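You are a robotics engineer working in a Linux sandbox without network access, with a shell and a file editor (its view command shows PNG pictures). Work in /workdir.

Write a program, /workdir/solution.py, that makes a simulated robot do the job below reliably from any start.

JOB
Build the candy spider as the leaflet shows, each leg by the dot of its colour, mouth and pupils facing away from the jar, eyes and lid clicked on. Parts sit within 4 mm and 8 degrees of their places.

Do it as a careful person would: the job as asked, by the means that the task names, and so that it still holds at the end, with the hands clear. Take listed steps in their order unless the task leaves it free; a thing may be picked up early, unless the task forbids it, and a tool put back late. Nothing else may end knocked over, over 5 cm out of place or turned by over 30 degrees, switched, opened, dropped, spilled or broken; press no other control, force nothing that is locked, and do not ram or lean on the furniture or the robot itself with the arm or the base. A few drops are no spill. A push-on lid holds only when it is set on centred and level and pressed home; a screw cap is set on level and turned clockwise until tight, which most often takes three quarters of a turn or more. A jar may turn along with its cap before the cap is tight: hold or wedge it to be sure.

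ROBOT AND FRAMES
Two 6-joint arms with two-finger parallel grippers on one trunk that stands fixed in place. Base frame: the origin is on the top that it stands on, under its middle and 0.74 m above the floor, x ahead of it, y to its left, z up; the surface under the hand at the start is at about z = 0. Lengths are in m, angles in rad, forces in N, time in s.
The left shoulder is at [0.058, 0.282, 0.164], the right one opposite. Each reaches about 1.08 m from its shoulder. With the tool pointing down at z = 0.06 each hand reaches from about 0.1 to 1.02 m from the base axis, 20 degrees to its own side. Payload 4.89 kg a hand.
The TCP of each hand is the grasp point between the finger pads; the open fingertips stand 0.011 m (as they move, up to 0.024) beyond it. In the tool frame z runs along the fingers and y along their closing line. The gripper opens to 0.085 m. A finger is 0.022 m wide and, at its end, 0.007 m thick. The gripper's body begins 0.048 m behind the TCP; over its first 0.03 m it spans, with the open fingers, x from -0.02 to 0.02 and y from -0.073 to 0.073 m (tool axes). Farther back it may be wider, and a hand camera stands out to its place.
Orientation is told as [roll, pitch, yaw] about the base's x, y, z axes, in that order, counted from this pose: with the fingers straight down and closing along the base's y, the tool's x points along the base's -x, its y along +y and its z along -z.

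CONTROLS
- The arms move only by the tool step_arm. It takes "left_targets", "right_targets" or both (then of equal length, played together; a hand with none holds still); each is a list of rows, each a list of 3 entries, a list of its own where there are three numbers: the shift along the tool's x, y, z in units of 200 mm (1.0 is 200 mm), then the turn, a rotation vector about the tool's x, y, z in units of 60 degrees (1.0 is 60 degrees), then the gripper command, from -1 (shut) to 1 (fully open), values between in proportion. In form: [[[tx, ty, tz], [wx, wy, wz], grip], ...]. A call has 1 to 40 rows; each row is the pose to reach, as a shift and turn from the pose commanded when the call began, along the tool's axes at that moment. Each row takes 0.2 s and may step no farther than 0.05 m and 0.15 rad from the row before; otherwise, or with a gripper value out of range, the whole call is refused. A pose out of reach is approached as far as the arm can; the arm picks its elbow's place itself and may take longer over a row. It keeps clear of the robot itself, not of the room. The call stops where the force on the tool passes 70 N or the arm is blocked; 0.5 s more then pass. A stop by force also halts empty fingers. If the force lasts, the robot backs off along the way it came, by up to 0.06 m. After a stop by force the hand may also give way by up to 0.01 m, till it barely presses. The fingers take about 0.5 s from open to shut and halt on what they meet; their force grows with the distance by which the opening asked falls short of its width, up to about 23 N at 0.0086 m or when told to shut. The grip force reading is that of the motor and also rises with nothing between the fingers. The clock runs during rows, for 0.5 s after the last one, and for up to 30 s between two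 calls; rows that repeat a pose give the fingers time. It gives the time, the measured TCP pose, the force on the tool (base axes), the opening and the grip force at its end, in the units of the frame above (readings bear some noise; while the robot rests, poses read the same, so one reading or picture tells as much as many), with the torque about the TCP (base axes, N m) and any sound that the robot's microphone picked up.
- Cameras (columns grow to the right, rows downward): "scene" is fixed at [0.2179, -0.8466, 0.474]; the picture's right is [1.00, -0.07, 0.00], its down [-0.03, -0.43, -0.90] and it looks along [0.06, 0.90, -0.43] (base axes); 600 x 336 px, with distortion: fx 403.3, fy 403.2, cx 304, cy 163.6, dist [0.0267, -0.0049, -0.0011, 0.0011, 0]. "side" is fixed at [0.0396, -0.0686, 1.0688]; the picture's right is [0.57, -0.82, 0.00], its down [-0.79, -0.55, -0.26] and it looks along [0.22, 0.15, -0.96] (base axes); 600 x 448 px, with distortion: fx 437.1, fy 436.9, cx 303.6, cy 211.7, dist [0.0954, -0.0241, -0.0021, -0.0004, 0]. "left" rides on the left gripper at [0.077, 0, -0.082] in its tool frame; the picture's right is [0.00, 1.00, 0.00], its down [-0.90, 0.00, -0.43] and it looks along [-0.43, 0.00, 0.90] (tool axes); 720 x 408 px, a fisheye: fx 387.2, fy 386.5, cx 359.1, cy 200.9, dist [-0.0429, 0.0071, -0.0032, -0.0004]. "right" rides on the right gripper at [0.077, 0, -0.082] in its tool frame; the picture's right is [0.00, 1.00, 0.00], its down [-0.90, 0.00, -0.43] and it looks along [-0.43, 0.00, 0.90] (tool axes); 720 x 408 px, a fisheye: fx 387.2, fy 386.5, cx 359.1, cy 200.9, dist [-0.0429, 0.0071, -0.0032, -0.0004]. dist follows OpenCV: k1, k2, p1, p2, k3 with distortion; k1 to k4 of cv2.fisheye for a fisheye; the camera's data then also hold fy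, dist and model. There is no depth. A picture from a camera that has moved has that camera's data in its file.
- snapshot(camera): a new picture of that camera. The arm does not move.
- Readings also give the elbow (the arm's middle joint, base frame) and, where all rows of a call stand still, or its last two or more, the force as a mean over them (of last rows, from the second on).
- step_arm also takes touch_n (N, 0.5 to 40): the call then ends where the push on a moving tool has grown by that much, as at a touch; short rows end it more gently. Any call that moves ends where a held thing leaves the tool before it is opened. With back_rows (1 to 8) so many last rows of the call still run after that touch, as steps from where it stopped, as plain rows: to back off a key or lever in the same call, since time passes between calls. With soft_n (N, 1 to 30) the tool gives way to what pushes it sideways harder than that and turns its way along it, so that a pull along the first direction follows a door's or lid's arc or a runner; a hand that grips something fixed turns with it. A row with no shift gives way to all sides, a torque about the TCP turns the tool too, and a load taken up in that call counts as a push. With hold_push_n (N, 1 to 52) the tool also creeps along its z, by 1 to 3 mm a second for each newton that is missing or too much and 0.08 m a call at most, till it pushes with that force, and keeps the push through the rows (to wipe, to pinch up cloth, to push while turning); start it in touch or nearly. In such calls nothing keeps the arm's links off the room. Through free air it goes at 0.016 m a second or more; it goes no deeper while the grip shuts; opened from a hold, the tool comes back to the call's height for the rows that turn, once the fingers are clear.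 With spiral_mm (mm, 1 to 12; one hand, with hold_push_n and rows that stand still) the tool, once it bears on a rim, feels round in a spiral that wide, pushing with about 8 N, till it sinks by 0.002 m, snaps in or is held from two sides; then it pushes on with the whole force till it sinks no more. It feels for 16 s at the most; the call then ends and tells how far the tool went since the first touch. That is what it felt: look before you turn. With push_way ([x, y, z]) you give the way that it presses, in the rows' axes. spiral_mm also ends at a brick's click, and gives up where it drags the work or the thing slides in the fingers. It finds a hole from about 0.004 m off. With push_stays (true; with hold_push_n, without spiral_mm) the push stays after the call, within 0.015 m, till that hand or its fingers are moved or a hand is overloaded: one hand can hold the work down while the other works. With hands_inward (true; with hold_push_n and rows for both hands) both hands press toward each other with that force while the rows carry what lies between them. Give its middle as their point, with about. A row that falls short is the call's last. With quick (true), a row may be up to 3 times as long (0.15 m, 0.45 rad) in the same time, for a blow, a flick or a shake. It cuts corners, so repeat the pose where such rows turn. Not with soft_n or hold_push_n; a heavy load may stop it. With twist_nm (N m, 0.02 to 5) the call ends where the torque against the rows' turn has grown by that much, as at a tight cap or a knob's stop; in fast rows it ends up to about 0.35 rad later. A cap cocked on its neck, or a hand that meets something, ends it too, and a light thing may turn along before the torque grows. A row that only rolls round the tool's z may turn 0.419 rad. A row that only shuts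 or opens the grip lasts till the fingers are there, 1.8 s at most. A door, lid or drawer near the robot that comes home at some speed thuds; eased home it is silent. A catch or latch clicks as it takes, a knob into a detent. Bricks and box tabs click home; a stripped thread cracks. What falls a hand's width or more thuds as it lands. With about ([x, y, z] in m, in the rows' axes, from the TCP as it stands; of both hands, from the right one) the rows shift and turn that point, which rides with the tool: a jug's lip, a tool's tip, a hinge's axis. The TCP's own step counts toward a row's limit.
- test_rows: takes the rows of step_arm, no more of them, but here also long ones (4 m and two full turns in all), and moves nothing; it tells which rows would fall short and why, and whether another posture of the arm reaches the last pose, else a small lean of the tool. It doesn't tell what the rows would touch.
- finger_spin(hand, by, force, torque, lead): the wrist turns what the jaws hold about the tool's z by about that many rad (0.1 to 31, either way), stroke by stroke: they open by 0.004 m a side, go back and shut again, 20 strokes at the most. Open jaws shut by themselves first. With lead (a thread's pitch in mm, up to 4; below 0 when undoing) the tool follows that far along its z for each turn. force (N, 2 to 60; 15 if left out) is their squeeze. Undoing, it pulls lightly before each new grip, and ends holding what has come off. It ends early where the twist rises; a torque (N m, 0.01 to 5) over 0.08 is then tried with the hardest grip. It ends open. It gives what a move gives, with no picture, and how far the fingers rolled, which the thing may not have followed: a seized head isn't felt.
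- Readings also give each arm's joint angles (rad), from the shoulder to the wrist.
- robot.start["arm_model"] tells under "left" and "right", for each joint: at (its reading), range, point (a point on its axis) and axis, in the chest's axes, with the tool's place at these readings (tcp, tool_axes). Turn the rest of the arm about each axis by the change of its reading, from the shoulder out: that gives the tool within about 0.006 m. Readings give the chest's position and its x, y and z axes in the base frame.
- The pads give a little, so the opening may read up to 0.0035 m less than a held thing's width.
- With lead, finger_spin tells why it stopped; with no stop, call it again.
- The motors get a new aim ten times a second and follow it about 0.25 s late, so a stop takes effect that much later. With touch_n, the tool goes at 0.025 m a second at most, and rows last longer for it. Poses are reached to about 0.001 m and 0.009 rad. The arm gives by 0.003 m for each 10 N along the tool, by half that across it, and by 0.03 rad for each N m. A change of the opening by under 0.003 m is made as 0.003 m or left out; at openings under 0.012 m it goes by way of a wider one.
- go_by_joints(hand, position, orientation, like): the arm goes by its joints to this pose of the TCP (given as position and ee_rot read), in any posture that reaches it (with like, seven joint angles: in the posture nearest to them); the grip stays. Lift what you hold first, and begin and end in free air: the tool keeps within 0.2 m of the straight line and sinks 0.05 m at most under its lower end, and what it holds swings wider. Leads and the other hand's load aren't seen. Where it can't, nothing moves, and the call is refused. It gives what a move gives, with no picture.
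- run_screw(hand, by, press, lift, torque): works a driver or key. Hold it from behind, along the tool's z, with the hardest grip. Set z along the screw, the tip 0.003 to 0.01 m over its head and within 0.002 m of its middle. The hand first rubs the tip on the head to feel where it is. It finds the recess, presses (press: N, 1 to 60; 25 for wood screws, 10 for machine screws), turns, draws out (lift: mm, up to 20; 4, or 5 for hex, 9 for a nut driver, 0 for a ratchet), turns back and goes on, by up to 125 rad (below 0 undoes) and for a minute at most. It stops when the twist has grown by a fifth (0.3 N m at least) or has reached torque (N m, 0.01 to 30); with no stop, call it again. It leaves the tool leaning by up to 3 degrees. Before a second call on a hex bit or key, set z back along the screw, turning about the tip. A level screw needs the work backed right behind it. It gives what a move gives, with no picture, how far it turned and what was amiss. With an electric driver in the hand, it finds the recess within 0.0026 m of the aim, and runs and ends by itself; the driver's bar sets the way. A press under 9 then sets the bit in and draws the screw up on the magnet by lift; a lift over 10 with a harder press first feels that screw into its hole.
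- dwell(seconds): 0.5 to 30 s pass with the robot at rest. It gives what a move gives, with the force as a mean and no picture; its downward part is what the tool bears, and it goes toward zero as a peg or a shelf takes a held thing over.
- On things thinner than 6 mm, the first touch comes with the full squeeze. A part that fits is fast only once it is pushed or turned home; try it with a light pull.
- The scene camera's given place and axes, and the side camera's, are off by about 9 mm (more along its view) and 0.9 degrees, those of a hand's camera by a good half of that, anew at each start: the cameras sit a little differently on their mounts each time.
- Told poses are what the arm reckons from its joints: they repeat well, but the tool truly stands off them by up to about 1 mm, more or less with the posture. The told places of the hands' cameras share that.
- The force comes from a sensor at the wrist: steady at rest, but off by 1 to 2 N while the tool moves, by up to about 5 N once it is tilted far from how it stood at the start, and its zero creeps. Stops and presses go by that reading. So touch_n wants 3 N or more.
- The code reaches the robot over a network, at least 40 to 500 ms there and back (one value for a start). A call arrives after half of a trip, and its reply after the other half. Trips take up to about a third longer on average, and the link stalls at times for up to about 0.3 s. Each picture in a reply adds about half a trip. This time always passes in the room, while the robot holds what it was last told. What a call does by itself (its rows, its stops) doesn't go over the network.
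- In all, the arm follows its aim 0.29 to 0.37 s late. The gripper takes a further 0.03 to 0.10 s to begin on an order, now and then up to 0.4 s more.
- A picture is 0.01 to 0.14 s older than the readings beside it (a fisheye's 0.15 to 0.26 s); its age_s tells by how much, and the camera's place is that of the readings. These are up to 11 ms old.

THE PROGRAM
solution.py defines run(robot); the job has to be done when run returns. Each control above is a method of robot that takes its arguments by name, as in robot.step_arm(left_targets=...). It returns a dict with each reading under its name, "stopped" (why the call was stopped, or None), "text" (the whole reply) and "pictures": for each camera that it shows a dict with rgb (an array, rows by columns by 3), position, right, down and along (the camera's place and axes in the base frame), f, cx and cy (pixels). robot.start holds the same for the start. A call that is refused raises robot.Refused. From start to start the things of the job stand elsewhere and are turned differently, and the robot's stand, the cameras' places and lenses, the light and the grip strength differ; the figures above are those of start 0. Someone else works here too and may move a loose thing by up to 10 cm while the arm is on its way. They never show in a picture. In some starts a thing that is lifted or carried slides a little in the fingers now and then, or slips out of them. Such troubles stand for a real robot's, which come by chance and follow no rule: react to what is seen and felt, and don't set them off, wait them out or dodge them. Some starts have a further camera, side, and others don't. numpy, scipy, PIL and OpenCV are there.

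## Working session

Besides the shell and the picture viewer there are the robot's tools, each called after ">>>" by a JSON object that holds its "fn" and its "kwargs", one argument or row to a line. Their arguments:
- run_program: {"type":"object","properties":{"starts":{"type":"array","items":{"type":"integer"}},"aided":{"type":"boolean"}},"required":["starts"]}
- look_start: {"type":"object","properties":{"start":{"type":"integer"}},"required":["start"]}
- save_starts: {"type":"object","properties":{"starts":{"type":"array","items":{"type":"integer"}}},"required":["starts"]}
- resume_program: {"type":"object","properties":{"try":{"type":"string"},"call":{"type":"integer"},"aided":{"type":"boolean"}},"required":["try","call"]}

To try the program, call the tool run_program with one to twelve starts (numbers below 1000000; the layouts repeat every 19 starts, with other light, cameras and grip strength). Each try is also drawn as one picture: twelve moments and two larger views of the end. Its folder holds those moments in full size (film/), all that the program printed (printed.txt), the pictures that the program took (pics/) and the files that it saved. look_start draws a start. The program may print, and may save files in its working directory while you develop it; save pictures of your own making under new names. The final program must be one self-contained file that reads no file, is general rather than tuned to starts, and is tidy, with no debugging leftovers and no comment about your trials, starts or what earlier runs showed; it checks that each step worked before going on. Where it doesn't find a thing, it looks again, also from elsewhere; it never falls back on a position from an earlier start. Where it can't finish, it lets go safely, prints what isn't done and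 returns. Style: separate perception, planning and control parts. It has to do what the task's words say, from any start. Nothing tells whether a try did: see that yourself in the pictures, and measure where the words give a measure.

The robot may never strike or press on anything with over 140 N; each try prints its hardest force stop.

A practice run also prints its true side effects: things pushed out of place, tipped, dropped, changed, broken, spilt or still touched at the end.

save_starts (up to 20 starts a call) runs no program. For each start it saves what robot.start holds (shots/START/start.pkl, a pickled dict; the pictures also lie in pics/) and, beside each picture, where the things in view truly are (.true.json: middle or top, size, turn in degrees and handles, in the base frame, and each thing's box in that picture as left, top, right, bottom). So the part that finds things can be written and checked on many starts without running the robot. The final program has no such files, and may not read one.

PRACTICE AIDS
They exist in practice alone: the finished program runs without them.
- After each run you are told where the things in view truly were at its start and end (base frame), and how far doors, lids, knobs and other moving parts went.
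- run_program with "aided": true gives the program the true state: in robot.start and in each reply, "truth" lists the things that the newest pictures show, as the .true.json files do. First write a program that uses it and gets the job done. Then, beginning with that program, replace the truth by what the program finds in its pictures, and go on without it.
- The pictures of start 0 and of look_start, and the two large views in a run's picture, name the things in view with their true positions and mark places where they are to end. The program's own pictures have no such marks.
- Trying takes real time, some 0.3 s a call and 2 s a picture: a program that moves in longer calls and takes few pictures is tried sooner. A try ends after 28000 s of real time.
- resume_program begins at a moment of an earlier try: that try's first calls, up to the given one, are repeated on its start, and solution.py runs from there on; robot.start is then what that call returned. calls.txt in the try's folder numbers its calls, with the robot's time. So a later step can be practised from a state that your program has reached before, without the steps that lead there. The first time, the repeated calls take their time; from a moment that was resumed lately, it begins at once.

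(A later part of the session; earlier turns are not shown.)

```bash
cd /workdir && ls && wc -l src/*.py && cat build.sh && cat src/4_planning.py
```

```text
build.sh
dev
layouts.txt
pics
py
runs
shots
solution.py
src
start0
v
  107 src/1_geometry.py
  261 src/2_models.py
  583 src/3_perception.py
  408 src/4_planning.py
  153 src/5_control.py
  410 src/6_job.py
 1922 total
#!/bin/bash
# build.sh [extra files]: spider.py is the clean program; solution.py gets the extras appended
cd /workdir; cat src/[0-9]_*.py > dev/spider.py; cat dev/spider.py "$@" > solution.py
# ----------------------------------------------------------------------------------------------
# Planning
# ----------------------------------------------------------------------------------------------

SIDES = {'left': 1, 'right': -1}
ROLL_LIMIT = 2.98
SELF_GAP = 0.025
LINK_GAP = 0.012
OPEN = 0.085
RELEASE = 0.008
APPROACH = 0.045
HOVER = 0.004
MARGINS = 2.5 * MM, 0.5 * MM


def chain(*capsules):
    """Balls (x, y, z, radius) along capsules (one end, other end, radius)."""
    balls = []
    for a, b, radius in capsules:
        shares = np.linspace(0, 1, int(norm(b - a) / 0.03) + 2)[:, None]
        balls.append(np.hstack([a + shares * (b - a), np.full_like(shares, radius)]))
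    return np.vstack(balls)


def box_gap(boxes, frame, points):
    """Distance of each point from the nearest of the boxes, which lie in frame."""
    local = apply(inv(frame), points)[:, None]
    outside = np.maximum(boxes[:, 0] - local, local - boxes[:, 1])
    return (norm(np.maximum(outside, 0)) + np.minimum(outside.max(2), 0)).min(1)


def ball_gap(a, b):
    return (norm(a[:, None, :3] - b[:, :3]) - a[:, 3:] - b[:, 3]).min()


POST = chain((np.zeros(3), Z * 1.0, 0.05))


@dataclass(eq=False)
class Slot:
    """A place in the spider: the kind of part, the slot that it sits on, its pose there, and the part in it."""
    name: str
    kind: Kind
    base: 'Slot' = None
    seat: np.ndarray = None
    thing: Thing = None

    @property
    def pose(self):
        return self.base.thing.pose @ self.seat


def leaflet_steps(body, colours):
    """The spider's slots in the order of the leaflet, given the colours of the dots."""
    base = Slot('body', BODY, thing=body)
    jar = Slot('jar', JAR, base, pose(None, (0.078, 0, -0.016)))
    head = Slot('head', HEAD, base, pose(rot(Z * np.pi), (-0.064, 0, 0)))
    legs = [Slot(f'{kind.name} at {np.degrees(azimuth):.0f} degrees', kind, base, pose(rot(Z * azimuth), 0.038 * heading(azimuth)))
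            for colour, kind in LEGS.items() for (azimuth, _), dot in zip(LEG_PLACES, colours) if dot == colour]
    eyes = [Slot(f'{side} eye', EYE, head, pose(None, (0.003, 0.0127 * sign, 0.0444))) for side, sign in SIDES.items()]
    return [jar, Slot('lid', LID, jar, pose(None, (0, 0, 0.0665))), *legs, head, *eyes]


@dataclass(eq=False)
class Move:
    """Which hand takes a part how, with the fingers how far open, and where it puts it."""
    hand: 'Hand'
    grip: Grip
    opening: float
    goal: np.ndarray


class Posture:
    """Where an arm's links lie for a pose of its tool."""

    def __init__(self, side, tool):
        self.sign, self.pointing = SIDES[side], tool[:3, 2]
        self.shoulder = np.array([0.06, 0.42 * self.sign, 0.164])
        self.wrist = tool[:3, 3] - 0.242 * self.pointing
        out = self.wrist - self.shoulder
        radius = max(np.hypot(out[0], out[1]), 0.134)
        self.ahead = heading(np.arctan2(out[1], out[0]) + self.sign * np.arcsin(0.134 / radius))
        sideways = np.cross(self.pointing, np.cross(Z, self.ahead))
        self.wrist_axis = unit(sideways)
        self.roll = np.arctan2(-tool[:3, 1] @ self.wrist_axis, -tool[:3, 0] @ self.wrist_axis)
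        self.knuckle = self.wrist - 0.1 * self.wrist_axis
        self.span = np.array([self.ahead, Z]) @ (self.knuckle - self.shoulder)
        self.reachable = (radius > 0.15 and 0.168 < norm(self.span) < 0.805 and norm(sideways) > 0.35
                          and self.wrist_axis @ self.ahead > 0.2 and abs(self.roll) < ROLL_LIMIT)

    def axes(self, roll):
        """The tool's axes with the last joint at roll."""
        across = np.cross(self.pointing, self.wrist_axis)
        x = np.sin(roll) * across - np.cos(roll) * self.wrist_axis
        return np.column_stack([x, np.cross(self.pointing, x), self.pointing])

    def balls(self):
        """The arm as balls: its root (foot, shoulder, upper arm), its middle, and its wrist."""
        reach, inward = norm(self.span), self.sign * np.cross(self.ahead, Z)
        rise = np.arctan2(*self.span[::-1]) + np.arccos(np.clip((0.027 + reach ** 2) / (0.85 * reach), -1, 1))
        upper = np.cos(rise) * self.ahead + np.sin(rise) * Z
        top, elbow, joint = self.shoulder, self.shoulder + 0.425 * upper, self.knuckle - 0.127 * inward
        root = chain((top - 0.164 * Z, top + 0.02 * Z, 0.06), (top + 0.038 * inward, top + 0.158 * inward, 0.06),
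                     (top + 0.138 * inward, top + 0.138 * inward + 0.4 * upper, 0.05))
        middle = chain((elbow + 0.027 * inward, elbow + 0.147 * inward, 0.055), (elbow + 0.007 * inward, joint, 0.038),
                       (joint - 0.02 * inward, joint + 0.12 * inward, 0.04))
        wrist = chain((self.knuckle, self.wrist, 0.04),
                      (self.wrist - 0.02 * self.pointing, self.wrist + 0.1 * self.pointing, 0.04))
        return root, middle, wrist


class Planner:
    """Chooses poses and paths that the arms can take without touching anything."""

    def __init__(self, scene, hands):
        self.scene, self.hands = scene, hands
        self.failed = []

    def room(self, hand, tool, opening, skip=(), load=None, partner=None):
        """The least gap round the gripper (and its load) at tool; negative where the arm can't go.

        partner is (tool, opening) of the other hand, where that is to stand elsewhere than now.
        """
        posture, boxes = Posture(hand.side, tool), gripper_boxes(round(opening / MM))
        if not posture.reachable:
            return -1.0
        other_tool, other_opening = partner or (hand.other.tool, hand.other.width)
        root, middle, wrist = posture.balls
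        limbs = np.vstack([middle, wrist])
        other = np.vstack(Posture(hand.other.side, other_tool).balls + (POST,))
        robot = np.vstack([root, other])
        corners = apply(tool, gripper_model(round(opening / MM)).outline)
        if (min((box_gap(boxes, tool, robot[:, :3]) - robot[:, 3]).min(), ball_gap(limbs, other), ball_gap(wrist, root))
                < SELF_GAP or (limbs[:, 2] - limbs[:, 3]).min() < 2 * LINK_GAP or abs(limbs[:, 1]).max() > 0.8):
            return -1.0
        gaps = [0.05, (corners[:, 2] - self.scene.floor(corners, 0.01)).min(),
                self.scene.wall - max(corners[:, 0].max(), (limbs[:, 0] + limbs[:, 3]).max())]
        cargo = None
        if load is not None:
            cargo = apply(tool @ load.hold, load.thing.kind.model.skin[::4])
            gaps += [(cargo[:, 2] - BOARD_TOP).min(), (norm(cargo[:, None] - robot[:, :3]) - robot[:, 3]).min()]
        solids = self.scene.solids(skip) + [(gripper_model(round(other_opening / MM)), other_tool)]
        for model, frame in solids:
            gaps.append(self.gap_to(model, frame, boxes, tool, limbs, cargo))
        return min(gaps)

    @staticmethod
    def gap_to(model, frame, boxes, tool, limbs, cargo):
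        """The least gap between one solid and a gripper, its arm and its cargo."""
        middle, least = apply(frame, model.middle), 0.05
        if box_gap(boxes, tool, middle[None])[0] < model.radius + least:
            local = inv(frame) @ tool
            near = model.skin[norm(model.skin - apply(local, -0.06 * Z)) < 0.16]
            least = box_gap(boxes, local, near).min(initial=least)
        near = limbs[norm(limbs[:, :3] - middle) < model.radius + 0.1]
        if len(near):
            distances = model.tree.query(apply(inv(frame), near[:, :3]), distance_upper_bound=0.12)[0]
            least = min(least, (distances - near[:, 3]).min() - LINK_GAP)
        if cargo is not None and norm(cargo - middle).min() < model.radius + 0.03:
            least = min(least, model.tree.query(apply(inv(frame), cargo), distance_upper_bound=0.03)[0].min())
        return least

    @staticmethod
    def glide(side, start, end):
        """Poses from start to end: the TCP goes straight and the last joint turns evenly."""
        rolls = Posture(side, start).roll, Posture(side, end).roll
        lean = swing(start[:3, 2], end[:3, 2])
        count = int(max(gap(start, end)[0] / 0.025, (abs(rolls[1] - rolls[0]) + norm(lean)) / 0.12)) + 1
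        poses = []
        for share in np.arange(1, count + 1) / count:
            tool = pose(rot(lean * share) @ start[:3, :3], start[:3, 3] + share * (end[:3, 3] - start[:3, 3]))
            poses.append(pose(Posture(side, tool).axes(rolls[0] + share * (rolls[1] - rolls[0])), tool[:3, 3]))
        return poses

    def route(self, hand, goal):
        """Poses that lead the hand to goal through free air, or None."""
        skip = [hand.load.thing] if hand.load else []
        opening = hand.width if hand.load else hand.opening

        def room(tool):
            return self.room(hand, tool, opening, skip, hand.load)

        ends = [(tool, room(tool)) for tool in (hand.tool, goal)]

        cruise = 0.045 + (hand.tool[2, 3] - hand.load.thing.lowest if hand.load else 0.075)

        def clear(tool):
            needed = min([0.015] + [spare - 1.5 * MM + 0.1 * gap(tool, end)[0] for end, spare in ends if spare > -0.5])
            height = min([cruise] + [end[2, 3] - 2 * MM + 0.5 * norm((tool - end)[:2, 3]) for end, _ in ends])
            return tool[2, 3] >= height and (room(tool) >= needed or (ends[0][1] < -0.5 and gap(tool, hand.tool)[0] < 0.03))

        for stops in self.detours(hand, goal):
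            if all(map(clear, stops)):
                stops = [hand.tool] + stops + [goal]
                legs = [self.glide(hand.side, a, b) for a, b in zip(stops, stops[1:])]
                poses = sum(legs, [])
                if all(map(clear, poses[::4])) and all(map(clear, poses)):
                    return sum((leg + leg[-1:] for leg in legs), [])[:-1]
        return None

    @staticmethod
    def detours(hand, goal):
        """Lists of stops on the way to goal, the plainest first."""
        start, sign = hand.tool, SIDES[hand.side]
        yield []
        for height in (0.1, 0.13, 0.16, 0.19, 0.23, 0.3, 0.36):
            raised = [shifted(tool, Z * (height - tool[2, 3])) for tool in (start, goal) if tool[2, 3] < height]
            if raised:
                yield raised
        rolls = [Posture(hand.side, tool).roll for tool in (start, goal)]
        for way in (0.1 * (sign * Y + Z), 0.1 * (2 * sign * Y + Z)):
            yield [shifted(goal, way)]
            yield [shifted(start, way)]
        for lift, x, y, z in itertools.product((0.0, 0.05, 0.1), (0.38, 0.3, 0.48), (0.15, 0.35, 0.0), (0.2, 0.3)):
            hub = pose(DOWN, (x, y * sign, z))
            hubs = [pose(Posture(hand.side, hub).axes(roll), hub[:3, 3]) for roll in rolls]
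            yield [shifted(start, lift * Z)] + hubs + [shifted(goal, lift * Z)]

    def view_pose(self, hand, target, direction, distance):
        """A tool pose from which the camera looks at target from direction, or None."""
        place = target + direction * distance
        facing = rot(swing(-Z, -direction)) @ DOWN
        now = Posture(hand.side, hand.tool).roll
        tools = [pose(facing @ rot(Z * roll) @ rot(-0.08 * X), place) @ inv(hand.camera.mount) for roll in circle(12)]
        tools.sort(key=lambda tool: abs(Posture(hand.side, tool).roll - now) + 3 * (1 + tool[2, 2]))
        partners = [(shifted(hand.other.tool, Z * lift), hand.other.width) for lift in ((0, -0.03, 0.03) if hand.other.load else (0,))]
        for tool in tools:
            if (all(self.room(hand, tool, OPEN, partner=partner) > 0.018 for partner in partners)
                    and self.sight_free(hand, tool, place, target)):
                return tool
        return None

    def exposure(self, hand, thing, place):
        """The share of a part that nothing hides from place."""
        skin = thing.kind.model.skin
        points = apply(thing.pose, skin[::len(skin) // 24])
        rays, free = unit(points - place), np.ones(len(points), bool)
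        for model, frame in self.scene.solids([thing]) + [(gripper_model(round(hand.other.width / MM)), hand.other.tool)]:
            if norm(np.cross(rays, apply(frame, model.middle) - place)).min() < model.radius:
                free &= model.depths(apply(inv(frame), place), rays @ frame[:3, :3]).min(1) > norm(points - place)
        return free.mean()

    def viewpoints(self, hand, thing, distance, liking=None):
        """Yield tool poses that show a part well, each from a direction far from those before.

        liking rates the direction of the first; without it, that is near where the camera is now.
        """
        target, used = thing.middle, []
        directions = [heading(azimuth, tilt) for tilt in (0.45, 0.75, 1.0) for azimuth in circle(12)] + [heading(0, 0.05)]
        left = [(direction, self.exposure(hand, thing, target + direction * distance)) for direction in directions]
        near = unit(apply(hand.tool, hand.camera.mount[:3, 3]) - target)

        def worth(option):
            direction, shown = option
            if used:
                return 2 * shown - max(0.2, *(used @ direction)) + 0.1 * direction @ near
            return 2 * shown + (liking(direction) if liking else direction @ near)

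        while left:
            left.sort(key=worth)
            direction = left.pop()[0]
            tools = (self.view_pose(hand, target, direction, distance * scale) for scale in (1.0, 1.25, 1.6))
            tool = next((tool for tool in tools if tool is not None and self.route(hand, tool)), None)
            if tool is not None:
                yield tool
                used.append(direction)

    def observer_poses(self, hand):
        """Poses from which the other hand sees best how the held part might have slid along the pads."""
        own = unit(apply(hand.tool, hand.camera.mount[:3, 3]) - hand.load.thing.middle)
        return self.viewpoints(hand.other, hand.load.thing, 0.2, lambda way: 1.5 * abs(way @ hand.tool[:3, 1]) - max(0.2, way @ own))

    def overview_poses(self, hand, attempt):
        """Tool poses from which the camera looks down on the hand's half of the table, others at each attempt."""
        level = rot(Z * (0, 1.2, -1.2)[attempt] * SIDES[hand.side]) @ rot(swing(DOWN @ hand.camera.mount[:3, 2], -Z)) @ DOWN
        eye = level @ hand.camera.mount[:3, 3]
        places = (((0.42, 0.42), (0.4, 0.14), (0.14, 0.1), (0.23, 0.42)),
                  ((0.5, 0.52), (0.48, 0.28), (0.32, 0.28), (0.3, 0.0), (0.16, 0.2), (0.3, 0.54)),
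                  ((0.38, 0.56), (0.5, 0.36), (0.42, 0.06), (0.18, 0.02), (0.22, 0.28), (0.24, 0.56)))[attempt]
        return [pose(level, (x - eye[0], y * SIDES[hand.side] - eye[1], 0.32 - 0.04 * attempt)) for x, y in places]

    def calibration_poses(self, hand, target):
        """Tool poses that show target at many places in the picture and from many sides."""
        poses = []
        for x, y, distance, yaw, lean in ((0, 0.11, 0.24, 0, -0.15), (0, -0.11, 0.24, 0, -0.15), (0.04, 0, 0.17, 0, -0.15),
                                          (-0.03, 0, 0.27, 0, 0.2), (0.04, 0, 0.2, 1.57, 0.25), (-0.04, 0, 0.2, 1.57, -0.25),
                                          (0.04, 0, 0.2, -1.57, 0.25), (-0.04, 0, 0.2, -1.57, -0.25)):
            axes = rot(Z * yaw) @ rot(-Y * lean) @ DOWN
            eye = pose(axes) @ NOMINAL_MOUNT
            poses.append(pose(axes, target + (x, y, 0) - eye[:3, 2] * distance - eye[:3, 3]))
        return [tool for tool in poses if self.room(hand, tool, OPEN) > 0.015]

    def sight_free(self, hand, tool, place, target):
        balls = np.vstack([Posture(hand.side, tool).balls[0], *Posture(hand.other.side, hand.other.tool).balls])
        return ball_gap(chain((place, target, 0.015)), balls) > 0

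    def parking(self, hand):
        return pose(DOWN, (0.36, 0.47 * SIDES[hand.side], 0.33))

    def hover(self, kind, goal):
        """The pose of a part just clear above goal."""
        return shifted(goal, Z * (kind.stroke + HOVER))

    def can_handle(self, hand, thing, grip, frame, opening, margin, partner=None):
        """Whether the open gripper fits round a part at frame and on its way there, and can lift it clear."""
        tool, parked = frame @ grip.tool, (self.parking(hand.other), OPEN)
        load = Load(thing, grip, inv(grip.tool))
        return (all(self.room(hand, shifted(tool, -back * tool[:3, 2]), width, [thing], None, partner or parked) > margin
                    for back, width in ((0, opening), (APPROACH, opening), (APPROACH / 2, opening), (0, grip.width)))
                and self.room(hand, self.hover(thing.kind, frame) @ grip.tool, grip.width, [thing], load, parked) > 0)

    def opening_for(self, hand, thing, grip, frame, margin, partner=None):
        """The widest opening with which the hand can take a part at frame, or None."""
        openings = (min(grip.width + spare, OPEN) for spare in (0.024, 0.016, 0.01))
        return next((opening for opening in openings
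                     if self.can_handle(hand, thing, grip, frame, opening, margin, partner)), None)

    def pick_cost(self, hand, thing, grip):
        """How awkward it is to take a part so, counting the times that it has failed."""
        lean = np.arccos(np.clip(-thing.pose[2, :3] @ grip.tool[:3, 2], -1, 1))
        if lean > 1.21:
            return np.inf
        return grip.cost + lean ** 2 - 0.5 * SIDES[hand.side] * thing.middle[1] + self.failed.count((hand, grip))

    def choose(self, thing, goals, steepest, focus, holder=None):
        """The best Move of a part to one of the goals, with the tool at most steepest from upright there; or None.

        The camera is to be on the side of focus. A holder keeps the part as it has it.
        """
        if holder:
            hands, grips, own = [holder], [Grip(inv(holder.load.hold), holder.width)], np.zeros((1, 1))
        else:
            hands, grips = self.hands, thing.kind.grips
            own = np.array([[self.pick_cost(hand, thing, grip) for grip in grips] for hand in hands])
        ends = np.array(goals) @ np.array([grip.tool for grip in grips])[:, None]
        leans = np.arccos(np.clip(-ends[..., 2, 2], -1, 1))
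        costs = leans ** 2 + 2 * norm((ends @ NOMINAL_MOUNT[:, 3])[..., :2] - focus[:2])
        costs = own[..., None] + np.where(leans < steepest, costs, np.inf)
        order = np.argsort(costs, axis=None)[:np.isfinite(costs).sum()]

        @functools.lru_cache(None)
        def opening_for(hand, grip, margin):
            return grip.width if holder else self.opening_for(hand, thing, grip, thing.pose, margin)

        for margin in MARGINS:
            for h, g, index in zip(*np.unravel_index(order, costs.shape)):
                hand, grip, opening = hands[h], grips[g], opening_for(hands[h], grips[g], margin)
                if opening and self.can_handle(hand, thing, grip, goals[index], grip.width + RELEASE, margin):
                    return Move(hand, grip, opening, goals[index])
        return None

    def to_seat(self, thing, slot, holder=None):
        """A Move of a part into its slot, or None."""
        goals = [slot.pose @ pose(rot(Z * turn)) for turn in circle(12 if thing.kind.model.round else 1)]
        return self.choose(thing, goals, 0.3 if thing.kind.clicks else 0.6, slot.base.thing.pose[:3, 3], holder)

    def to_rest(self, thing, holder=None):
        """A Move that leaves a part upright on the board, or at least less upside down; or None."""
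        kind, place = thing.kind, thing.middle
        others = np.vstack([apply(frame, model.skin[::5]) for model, frame in self.scene.solids([thing])])
        spots = apply(self.scene.board, table_grid((-0.09, 0.14), (-0.38, 0.39), BOARD_TOP, 0.02).reshape(-1, 3))
        spots = spots[norm(spots[:, None, :2] - ROBOT_FEET).min(1) > 0.28]
        free = cKDTree(others[:, :2]).query(spots[:, :2])[0]
        worth = np.minimum(free, 0.1) - 0.1 * norm(spots - place) - (free < kind.model.radius + 0.015)
        chosen = []
        for spot in spots[np.argsort(-worth)]:
            if len(chosen) < 4 and all(norm(spot - other) > 0.07 for other in chosen):
                chosen.append(spot)
        postures = [[-Z]]
        if tilt_of(thing.pose) > 1.9:
            postures.append([heading(azimuth, 1.65) for azimuth in circle(24)])
        if holder:
            postures.append([holder.load.hold[2, :3]])
        for downs in postures:
            axes = [rot(Z * turn) @ rot(swing(down, -Z)) for down in downs for turn in circle(12)]
            goals = [pose(a, spot - (X + Y) * (a @ kind.model.middle) - Z * (kind.model.outline @ a[2]).min())
                     for a in axes for spot in chosen]
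            move = self.choose(thing, goals, 1.2, place, holder)
            if move:
                return move
        return None

    def handover(self, thing, slot):
        """Two Moves: one hand holds a lying part out aslant, and the other takes it to its slot; or None."""
        lifts = sorted(itertools.product(self.hands, thing.kind.side_grips), key=lambda way: self.pick_cost(way[0], thing, way[1]))
        for margin, (giver, lift) in itertools.product(MARGINS, lifts):
            opening = self.pick_cost(giver, thing, lift) < np.inf and self.opening_for(giver, thing, lift, thing.pose, margin)
            taking = self.taking(giver, thing, lift, slot) if opening else None
            if taking:
                return Move(giver, lift, opening, taking[0]), taking[1]
        return None

    def taking(self, giver, thing, lift, slot):
        """A pose in which the giver can hold a part out, and the other hand's Move from there; or None."""
        taker, sign, focus = giver.other, SIDES[giver.side], slot.base.thing.pose[:3, 3]
        up, side = unit(Z - sign * Y), -np.sign(lift.tool[1, 2]) * unit(Z + sign * Y)
        grips = sorted(thing.kind.grips, key=lambda grip: grip.cost + 5 * norm(
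            (slot.pose @ grip.tool @ NOMINAL_MOUNT)[:2, 3] - focus[:2]))
        grips = (grip for grip in grips if self.can_handle(taker, thing, grip, slot.pose, grip.width + RELEASE, MARGINS[-1]))
        for grip, height, y, turn in itertools.product(itertools.islice(grips, 2), (0.1, 0.15, 0.2), (0.1, -0.1, 0), (0, 0.5, -0.5)):
            axes = rot(Z * turn) @ np.column_stack([np.cross(side, up), side, up])
            frame = pose(axes, np.array([focus[0] + 0.03, focus[1] + y, height]) - axes @ thing.kind.model.middle)
            if self.can_handle(giver, thing, lift, frame, lift.width + RELEASE, 0.012):
                opening = self.opening_for(taker, thing, grip, frame, 4 * MM, (frame @ lift.tool, lift.width + RELEASE))
                if opening:
                    return frame, Move(taker, grip, opening, slot.pose)
        return None
```

```bash
cd /workdir && cat src/1_*.py src/2_*.py
```

```text
"""Build the candy spider: jar, lid, short legs, long legs, head and eyes, in the leaflet's order.

Perception fits solid models of the parts to the hand cameras' pictures. Planning chooses views,
grips and paths that keep clear of the scene and of the robot. Control moves the hands and fits
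each part by touch, and the job checks each step before the next.
"""
import functools
import itertools
from dataclasses import dataclass, field, replace

import cv2
import numpy as np
from scipy.optimize import least_squares
from scipy.spatial import ConvexHull, cKDTree
from scipy.spatial.transform import Rotation

# ----------------------------------------------------------------------------------------------
# Geometry: poses are 4 x 4 matrices, in m and rad
# ----------------------------------------------------------------------------------------------

MM = 0.001
X, Y, Z = np.eye(3)
DOWN = np.diag([-1.0, 1.0, -1.0])


def norm(v):
    return np.linalg.norm(v, axis=-1)


def unit(v):
    return v / (norm(v)[..., None] + 1e-12)


def ramp(values, low, high):
    return np.clip((values - low) / (high - low), 0, 1)


def rot(vector):
    return Rotation.from_rotvec(vector).as_matrix()


def rotvec(matrix):
    return Rotation.from_matrix(matrix).as_rotvec()


def pose(axes=None, place=(0, 0, 0)):
    result = np.eye(4)
    result[:3, 3] = place
    if axes is not None:
        result[:3, :3] = axes
    return result


def inv(frame):
    return pose(frame[:3, :3].T, -frame[:3, :3].T @ frame[:3, 3])


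def apply(frame, points):
    return np.asarray(points) @ frame[:3, :3].T + frame[:3, 3]


def shifted(frame, by):
    return pose(frame[:3, :3], frame[:3, 3] + by)


def twist(values):
    return pose(rot(values[3:6]), values[:3])


def untwist(frame):
    return np.r_[frame[:3, 3], rotvec(frame[:3, :3])]


def gap(a, b):
    """Distance and angle between two poses."""
    return norm(a[:3, 3] - b[:3, 3]), norm(rotvec(a[:3, :3].T @ b[:3, :3]))


def swing(a, b):
    """Rotation vector of the least turn from direction a to direction b."""
    axis = np.cross(a, b)
    return unit(axis) * np.arctan2(norm(axis), a @ b)


def heading(azimuth, tilt=np.pi / 2):
    """Direction that leans from the vertical by tilt, toward azimuth."""
    return np.array([np.cos(azimuth) * np.sin(tilt), np.sin(azimuth) * np.sin(tilt), np.cos(tilt)])


def tilt_of(frame):
    return np.arccos(np.clip(frame[2, 2], -1, 1))


def levelled(frame):
    """The upright pose nearest to frame."""
    return pose(rot(swing(frame[:3, 2], Z)) @ frame[:3, :3], frame[:3, 3])


def circle(count):
    return np.arange(count) * 2 * np.pi / count


def spread_directions(count):
    heights = 1 - (2 * np.arange(count) + 1) / count
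    return heading(np.arange(count) * np.pi * (3 - np.sqrt(5)), np.arccos(heights)).T


# ----------------------------------------------------------------------------------------------
# Models of the kit and the gripper: convex pieces of one colour each, drawn in mm
# ----------------------------------------------------------------------------------------------

DARK, PURPLE, ORANGE, WHITE, GLINT, HOLLOW, WEB, RED, GREEN, CANDY, GLASS, OTHER = range(12)
SIGHTS = spread_directions(120)
BOARD_TOP = 0.006
BODY_TOP = 0.028


def lathe(profile, at=(0, 0, 0), axis=Z, sides=24):
    """Corners of a solid of revolution, from (radius, height) pairs."""
    points = np.array([r * heading(a) + h * Z for r, h in profile for a in circle(sides)])
    return points @ rot(swing(Z, unit(np.asarray(axis, float)))).T + at


def rod(a, b, radius):
    return lathe([(radius, 0), (radius, norm(b - a))], a, b - a, 12)


def ball(at, radius):
    return spread_directions(30) * radius * 1.03 + at


def box(low, high):
    return np.array(list(itertools.product(*zip(low, high))), float)


class Model:
    """A solid made of convex pieces, given as (corners, colour)."""

    def __init__(self, pieces, is_round=False):
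        self.round = is_round
        self.hulls = [ConvexHull(corners * MM) for corners, _ in pieces]
        self.corners = [hull.points[hull.vertices] for hull in self.hulls]
        self.colours = np.array([colour for _, colour in pieces])
        planes = [np.unique(hull.equations.round(6), axis=0) for hull in self.hulls]
        self.planes = np.vstack(planes)
        self.starts = np.cumsum([0] + [len(p) for p in planes[:-1]])
        self.outline = np.vstack(self.corners)
        self.middle = (self.outline.min(0) + self.outline.max(0)) / 2
        self.radius = norm(self.outline - self.middle).max()

    def depths(self, origin, rays):
        """How far each ray runs to each piece (inf where it misses)."""
        slope = rays @ self.planes[:, :3].T + 1e-12
        reach = -(origin @ self.planes[:, :3].T + self.planes[:, 3]) / slope
        enter = np.maximum.reduceat(np.where(slope < 0, reach, -np.inf), self.starts, axis=1)
        leave = np.minimum.reduceat(np.where(slope > 0, reach, np.inf), self.starts, axis=1)
        return np.where((enter < leave) & (leave > 0), enter, np.inf)

    def scatter(self, index, count):
        """Points spread evenly over one piece, with their normals."""
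        hull, random = self.hulls[index], np.random.default_rng(index)
        faces = hull.points[hull.simplices]
        areas = np.cumsum(norm(np.cross(faces[:, 1] - faces[:, 0], faces[:, 2] - faces[:, 0])))
        chosen = np.searchsorted(areas, (np.arange(count) + 0.5) / count * areas[-1])
        mix = random.dirichlet(np.ones(3), count)
        return np.einsum('ij,ijk->ik', mix, faces[chosen]), hull.equations[chosen, :3]

    def skin(self):
        """Surface points, close enough together to stand for the solid in clearance checks."""
        points = [self.scatter(i, int(hull.area / (4 * MM) ** 2) + 1)[0] for i, hull in enumerate(self.hulls)]
        points = np.vstack(points + self.corners)
        return points[np.unique((points / (3 * MM)).round(), axis=0, return_index=True)[1]]

    def tree(self):
        return cKDTree(self.skin)

    def spots(self):
        """Sample points, their colours, and the area that each shows toward each of SIGHTS."""
        points, colours, shown = [], [], []
        for i in range(len(self.hulls)):
            count = int(np.clip(self.hulls[i].area / (7 * MM) ** 2, 14, 90))
            spots, normals = self.scatter(i, count)
            facing = ramp(SIGHTS @ normals.T, 0.2, 1) * self.hulls[i].area / count
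            for row, sight in zip(facing, SIGHTS):
                depths = self.depths(spots + 0.05 * MM * normals, np.tile(sight, (count, 1)))
                row *= np.isinf(depths[:, self.colours != GLASS].min(1))
            keep = facing.any(0)
            points.append(spots[keep])
            colours += [self.colours[i]] * keep.sum()
            shown.append(facing[:, keep])
        return np.vstack(points), np.array(colours), np.hstack(shown)


@dataclass(eq=False)
class Grip:
    """A way to hold a part: the tool's pose in the part's frame, and how far the part may turn as the pads take it."""
    tool: np.ndarray
    width: float
    cost: float = 0.0
    play: float = 0.008


@dataclass
class Cue:
    """How a part shows from afar: as a round patch of a colour, at some height, within spread of its middle."""
    colour: int
    height: float
    radius: float
    spread: float = 0.012


@dataclass(eq=False)
class Kind:
    """A sort of part. Its z is up and its x to the front (or outward) as it sits in the spider.

    It counts as seen where the share proof of its outline lies on edges. It goes into its seat over
    the length stroke, with a force of push at the most. One that can't stand is lifted by a side
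    grip when it lies, and handed over to the other hand.
    """
    name: str
    model: Model
    cue: Cue
    count: int = 1
    grips: list = field(default_factory=list)
    side_grips: list = field(default_factory=list)
    lies_on: np.ndarray = field(default_factory=lambda: spread_directions(80))
    stands: bool = True
    wobble: float = 0.06
    proof: float = 0.44
    stroke: float = 0.0
    push: float = 7.0
    leeway: float = 0.11
    clicks: bool = False


def fingertip(opening):
    """How far the fingertips stand beyond the TCP."""
    return np.interp(opening, [0.022, 0.04, 0.06, 0.085], [0.024, 0.0225, 0.019, 0.011])


@functools.lru_cache(None)
def gripper_boxes(opening_mm):
    """Low and high corners of boxes that hold the gripper, in the tool frame."""
    tip, half = fingertip(opening_mm * MM) / MM, opening_mm / 2
    boxes = [[(-20, -43, -100), (20, 43, -48)], [(-38, -38, -160), (38, 38, -100)],
             [(-55, -20, -120), (-30, 20, -83)], [(63, -15, -115), (100, 15, -86)]]
    for x, near, far, back, front in ((11, half, half + 7.5, 40, 0), (8, half, half + 13.5, 40, 6),
                                      (16, half - 2, half + 34, 65, 40), (18, 0, max(half + 34, 66), 105, 62)):
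        boxes += [[(-x, near, tip - back), (x, far, tip - front)], [(-x, -far, tip - back), (x, -near, tip - front)]]
    return np.array(boxes) * MM


@functools.lru_cache(None)
def gripper_model(opening_mm, fingers_only=False):
    return Model([(box(low / MM, high / MM), OTHER) for low, high in gripper_boxes(opening_mm)[4 * fingers_only:]])


def grips_about(point, closing, best, width, depths, pitches, **qualities):
    """Grips along one closing line, with the fingers pointing along best or pitched away from it.

    depths tell how far the fingertips reach past point.
    """
    grips = []
    for pitch, (rank, depth) in itertools.product(np.radians(pitches), enumerate(depths)):
        pointing = rot(closing * pitch) @ best
        tool = pose(np.column_stack([np.cross(closing, pointing), closing, pointing]),
                    np.array(point) * MM - pointing * (fingertip(width * MM) - depth * MM))
        grips.append(Grip(tool, width * MM, abs(pitch) + 0.15 * rank, **qualities))
    return grips


def waist_grips(height, width, depths, **qualities):
    """Grips across the waist of a round part, from every side."""
    return [grip for azimuth in circle(24)
            for grip in grips_about((0, 0, height), heading(azimuth), -Z, width, depths, range(-165, 181, 15), **qualities)]


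def make_leg(name, colour, knee, bend, foot):
    joints = [np.array([u, 0.0, z]) for u, z in ((0, 12.5), knee, bend, foot)]
    pieces = [(box((-3.7, -3.7, -14), (3.7, 3.7, 0)), DARK),
              (lathe([(6.3, 0), (6.3, 12), (4.7, 16.7), (1.8, 18.8)], sides=16), DARK),
              (lathe([(10.1, -5.75), (10.7, -5.1), (10.7, 5.1), (10.1, 5.75)], joints[1], Y), colour),
              (ball(joints[2], 4.8), colour), (ball(joints[3], 4.7), colour)]
    for a, b in zip(joints, joints[1:]):
        pieces += [(rod(a, a + 0.47 * (b - a), 4.8), colour), (rod(a + 0.59 * (b - a), b, 4.8), colour),
                   (rod(a + 0.47 * (b - a), a + 0.59 * (b - a), 5.0), DARK)]
    knee_grips = [grip for side in (Y, -Y)
                  for grip in grips_about(joints[1], side, -Z, 12, [13], [0, -15, 15, -30, 30], play=0.002)]
    side_grips = []
    for a, b, share, width in ((*joints[2:], 0.5, 10), (0 * Z, joints[0], 0.4, 13), (*joints[1:3], 0.75, 10)):
        across = np.cross(unit(b - a), Y)
        for closing, side in itertools.product((across, -across), (Y, -Y)):
            side_grips += grips_about(a + share * (b - a), closing, side, width, [3.5, 2], [0, -20, 20])
    return Kind(name, Model(pieces), Cue(colour, 0.012, 0.011, 0.04), 4, knee_grips, side_grips, np.array([Y, -Y]),
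                stands=False, stroke=0.014, push=6.0)


def make_head():
    skull = [(12, 0), (16.8, 4), (20.5, 9), (23.3, 15), (24, 21), (23.4, 27), (20.7, 33), (15.4, 38), (9, 41.5)]
    pieces = [(lathe(skull, sides=32), PURPLE), (box((-4.8, -4.8, -15), (4.8, 4.8, 0)), DARK)]
    for side in (-1, 1):
        pieces += [(lathe([(5.25, 34), (5.25, 44.4)], (3, 12.7 * side, 0), sides=16), DARK),
                   (lathe([(2.8, 44.4), (2.8, 51.3), (2, 52.4)], (3, 12.7 * side, 0), sides=12), DARK)]
    for azimuth, height in ((0, 18.1), (-0.57, 20.7), (0.57, 20.7)):
        pieces.append((lathe([(2.8, 23.3), (2.8, 24.2)], Z * height, heading(azimuth), 8), RED))
    return Kind('head', Model(pieces), Cue(PURPLE, 0.03, 0.024), 1, waist_grips(21, 48, [13, 8], play=0.015),
                wobble=0.5, stroke=0.015, push=10.0)


def make_eye():
    globe = [(6, 0), (9.2, 3.2), (10.9, 7.5), (11.1, 11), (10.5, 14.5), (9, 18), (5.6, 20.7), (0, 22)]
    pieces = [(np.minimum(lathe(globe), (9.3, 99, 99)), WHITE),
              (lathe([(6.5, 9.2), (3.9, 10.85), (0, 11.2)], Z * 11.5, X, 16), DARK),
              (lathe([(1.5, 10.5), (1.5, 11.25)], (0, -1.9, 13.4), X, 10), GLINT),
              (lathe([(3.9, -0.1), (3.9, 1)], sides=16), HOLLOW)]
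    return Kind('eye', Model(pieces), Cue(WHITE, 0.015, 0.011), 2, waist_grips(11, 22, [6.5, 3]),
                wobble=0.5, stroke=0.008, leeway=0.08, clicks=True)


def make_jar():
    globe = [(20.1, 19.5), (26.2, 26), (28.7, 34), (29.9, 43), (29.2, 52), (25.2, 60), (20.2, 66)]
    pieces = [(lathe([(20, 0), (20, 22)], sides=32), CANDY), (lathe([(21, 64), (19.1, 69), (19.1, 76)], sides=32), GLASS),
              (lathe(globe, sides=32), CANDY)]
    return Kind('jar', Model(pieces, True), Cue(GREEN, 0.04, 0.027), 1, waist_grips(44, 58, [12, 7]),
                lies_on=np.array([heading(azimuth, tilt) for azimuth in circle(8) for tilt in (1.3, 1.85)]),
                proof=0.36, stroke=0.016)


def make_lid():
    pieces = [(lathe([(22.7, 0), (22.7, 14.3), (22, 15)], sides=32), DARK), (lathe([(18.5, 14), (18.5, 15.1)]), WEB)]
    return Kind('lid', Model(pieces, True), Cue(DARK, 0.012, 0.023), 1, waist_grips(8, 46, [5, 2.5, 0.5]), stroke=0.009, clicks=True)


LEG_PLACES = [(np.radians(angle), ORANGE if abs(abs(angle) - 90) < 30 else PURPLE)
              for angle in (-73, -107, 73, 107, 39, -39, 141, -141)]


def make_body():
    pieces = [(lathe([(radius, -22), (radius, 0)], (x, 0, 0), sides=48), DARK)
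              for x, radius in ((0, 50.7), (78, 39.7), (-62, 26.7))]
    pieces += [(lathe([(3.5, -1), (3.5, 0.1)], 25.5 * heading(azimuth), sides=16), colour)
               for azimuth, colour in LEG_PLACES]
    return Kind('body', Model(pieces), Cue(DARK, BODY_TOP, 0.06))


LEG_STANDS = [pose(rot(Z * np.sign(y) * np.pi / 2), np.array([x, y, 26]) * MM) for y in (-185, 185) for x in (-90, -30, 30, 90)]


def make_fixtures():
    """The stands and the leaflet, about the middle of the leg stands on the table's top."""
    stands = [box((-10, -10, -20), (10, 10, 0)) + stand[:3, 3] / MM for stand in LEG_STANDS]
    stands += [box((-68, 343, 6), (-44, 367, 26))]
    stands += [lathe([(6.5, 6), (6.5, 22), (3, 30)], (x, 355, 0), sides=12) for x in (17, 72)]
    leaflet = np.array([(x, y, z) for x, z in ((190, 0), (384, 268), (400, 0)) for y in (-260, 290)], float)
    return [Model([(corners, OTHER)]) for corners in stands], Model([(leaflet, OTHER)])


BODY, JAR, LID, HEAD, EYE = make_body(), make_jar(), make_lid(), make_head(), make_eye()
LEGS = {ORANGE: make_leg('orange leg', ORANGE, (28, 46.6), (56, 17.9), (70, -16.3)),
        PURPLE: make_leg('purple leg', PURPLE, (36, 59.6), (72, 22.3), (90, -16.3))}
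PARTS = [JAR, LID, HEAD, EYE, *LEGS.values()]
GLOBE = Model([(spread_directions(150) * 11.6, WHITE)])
STANDS, LEAFLET = make_fixtures()
```

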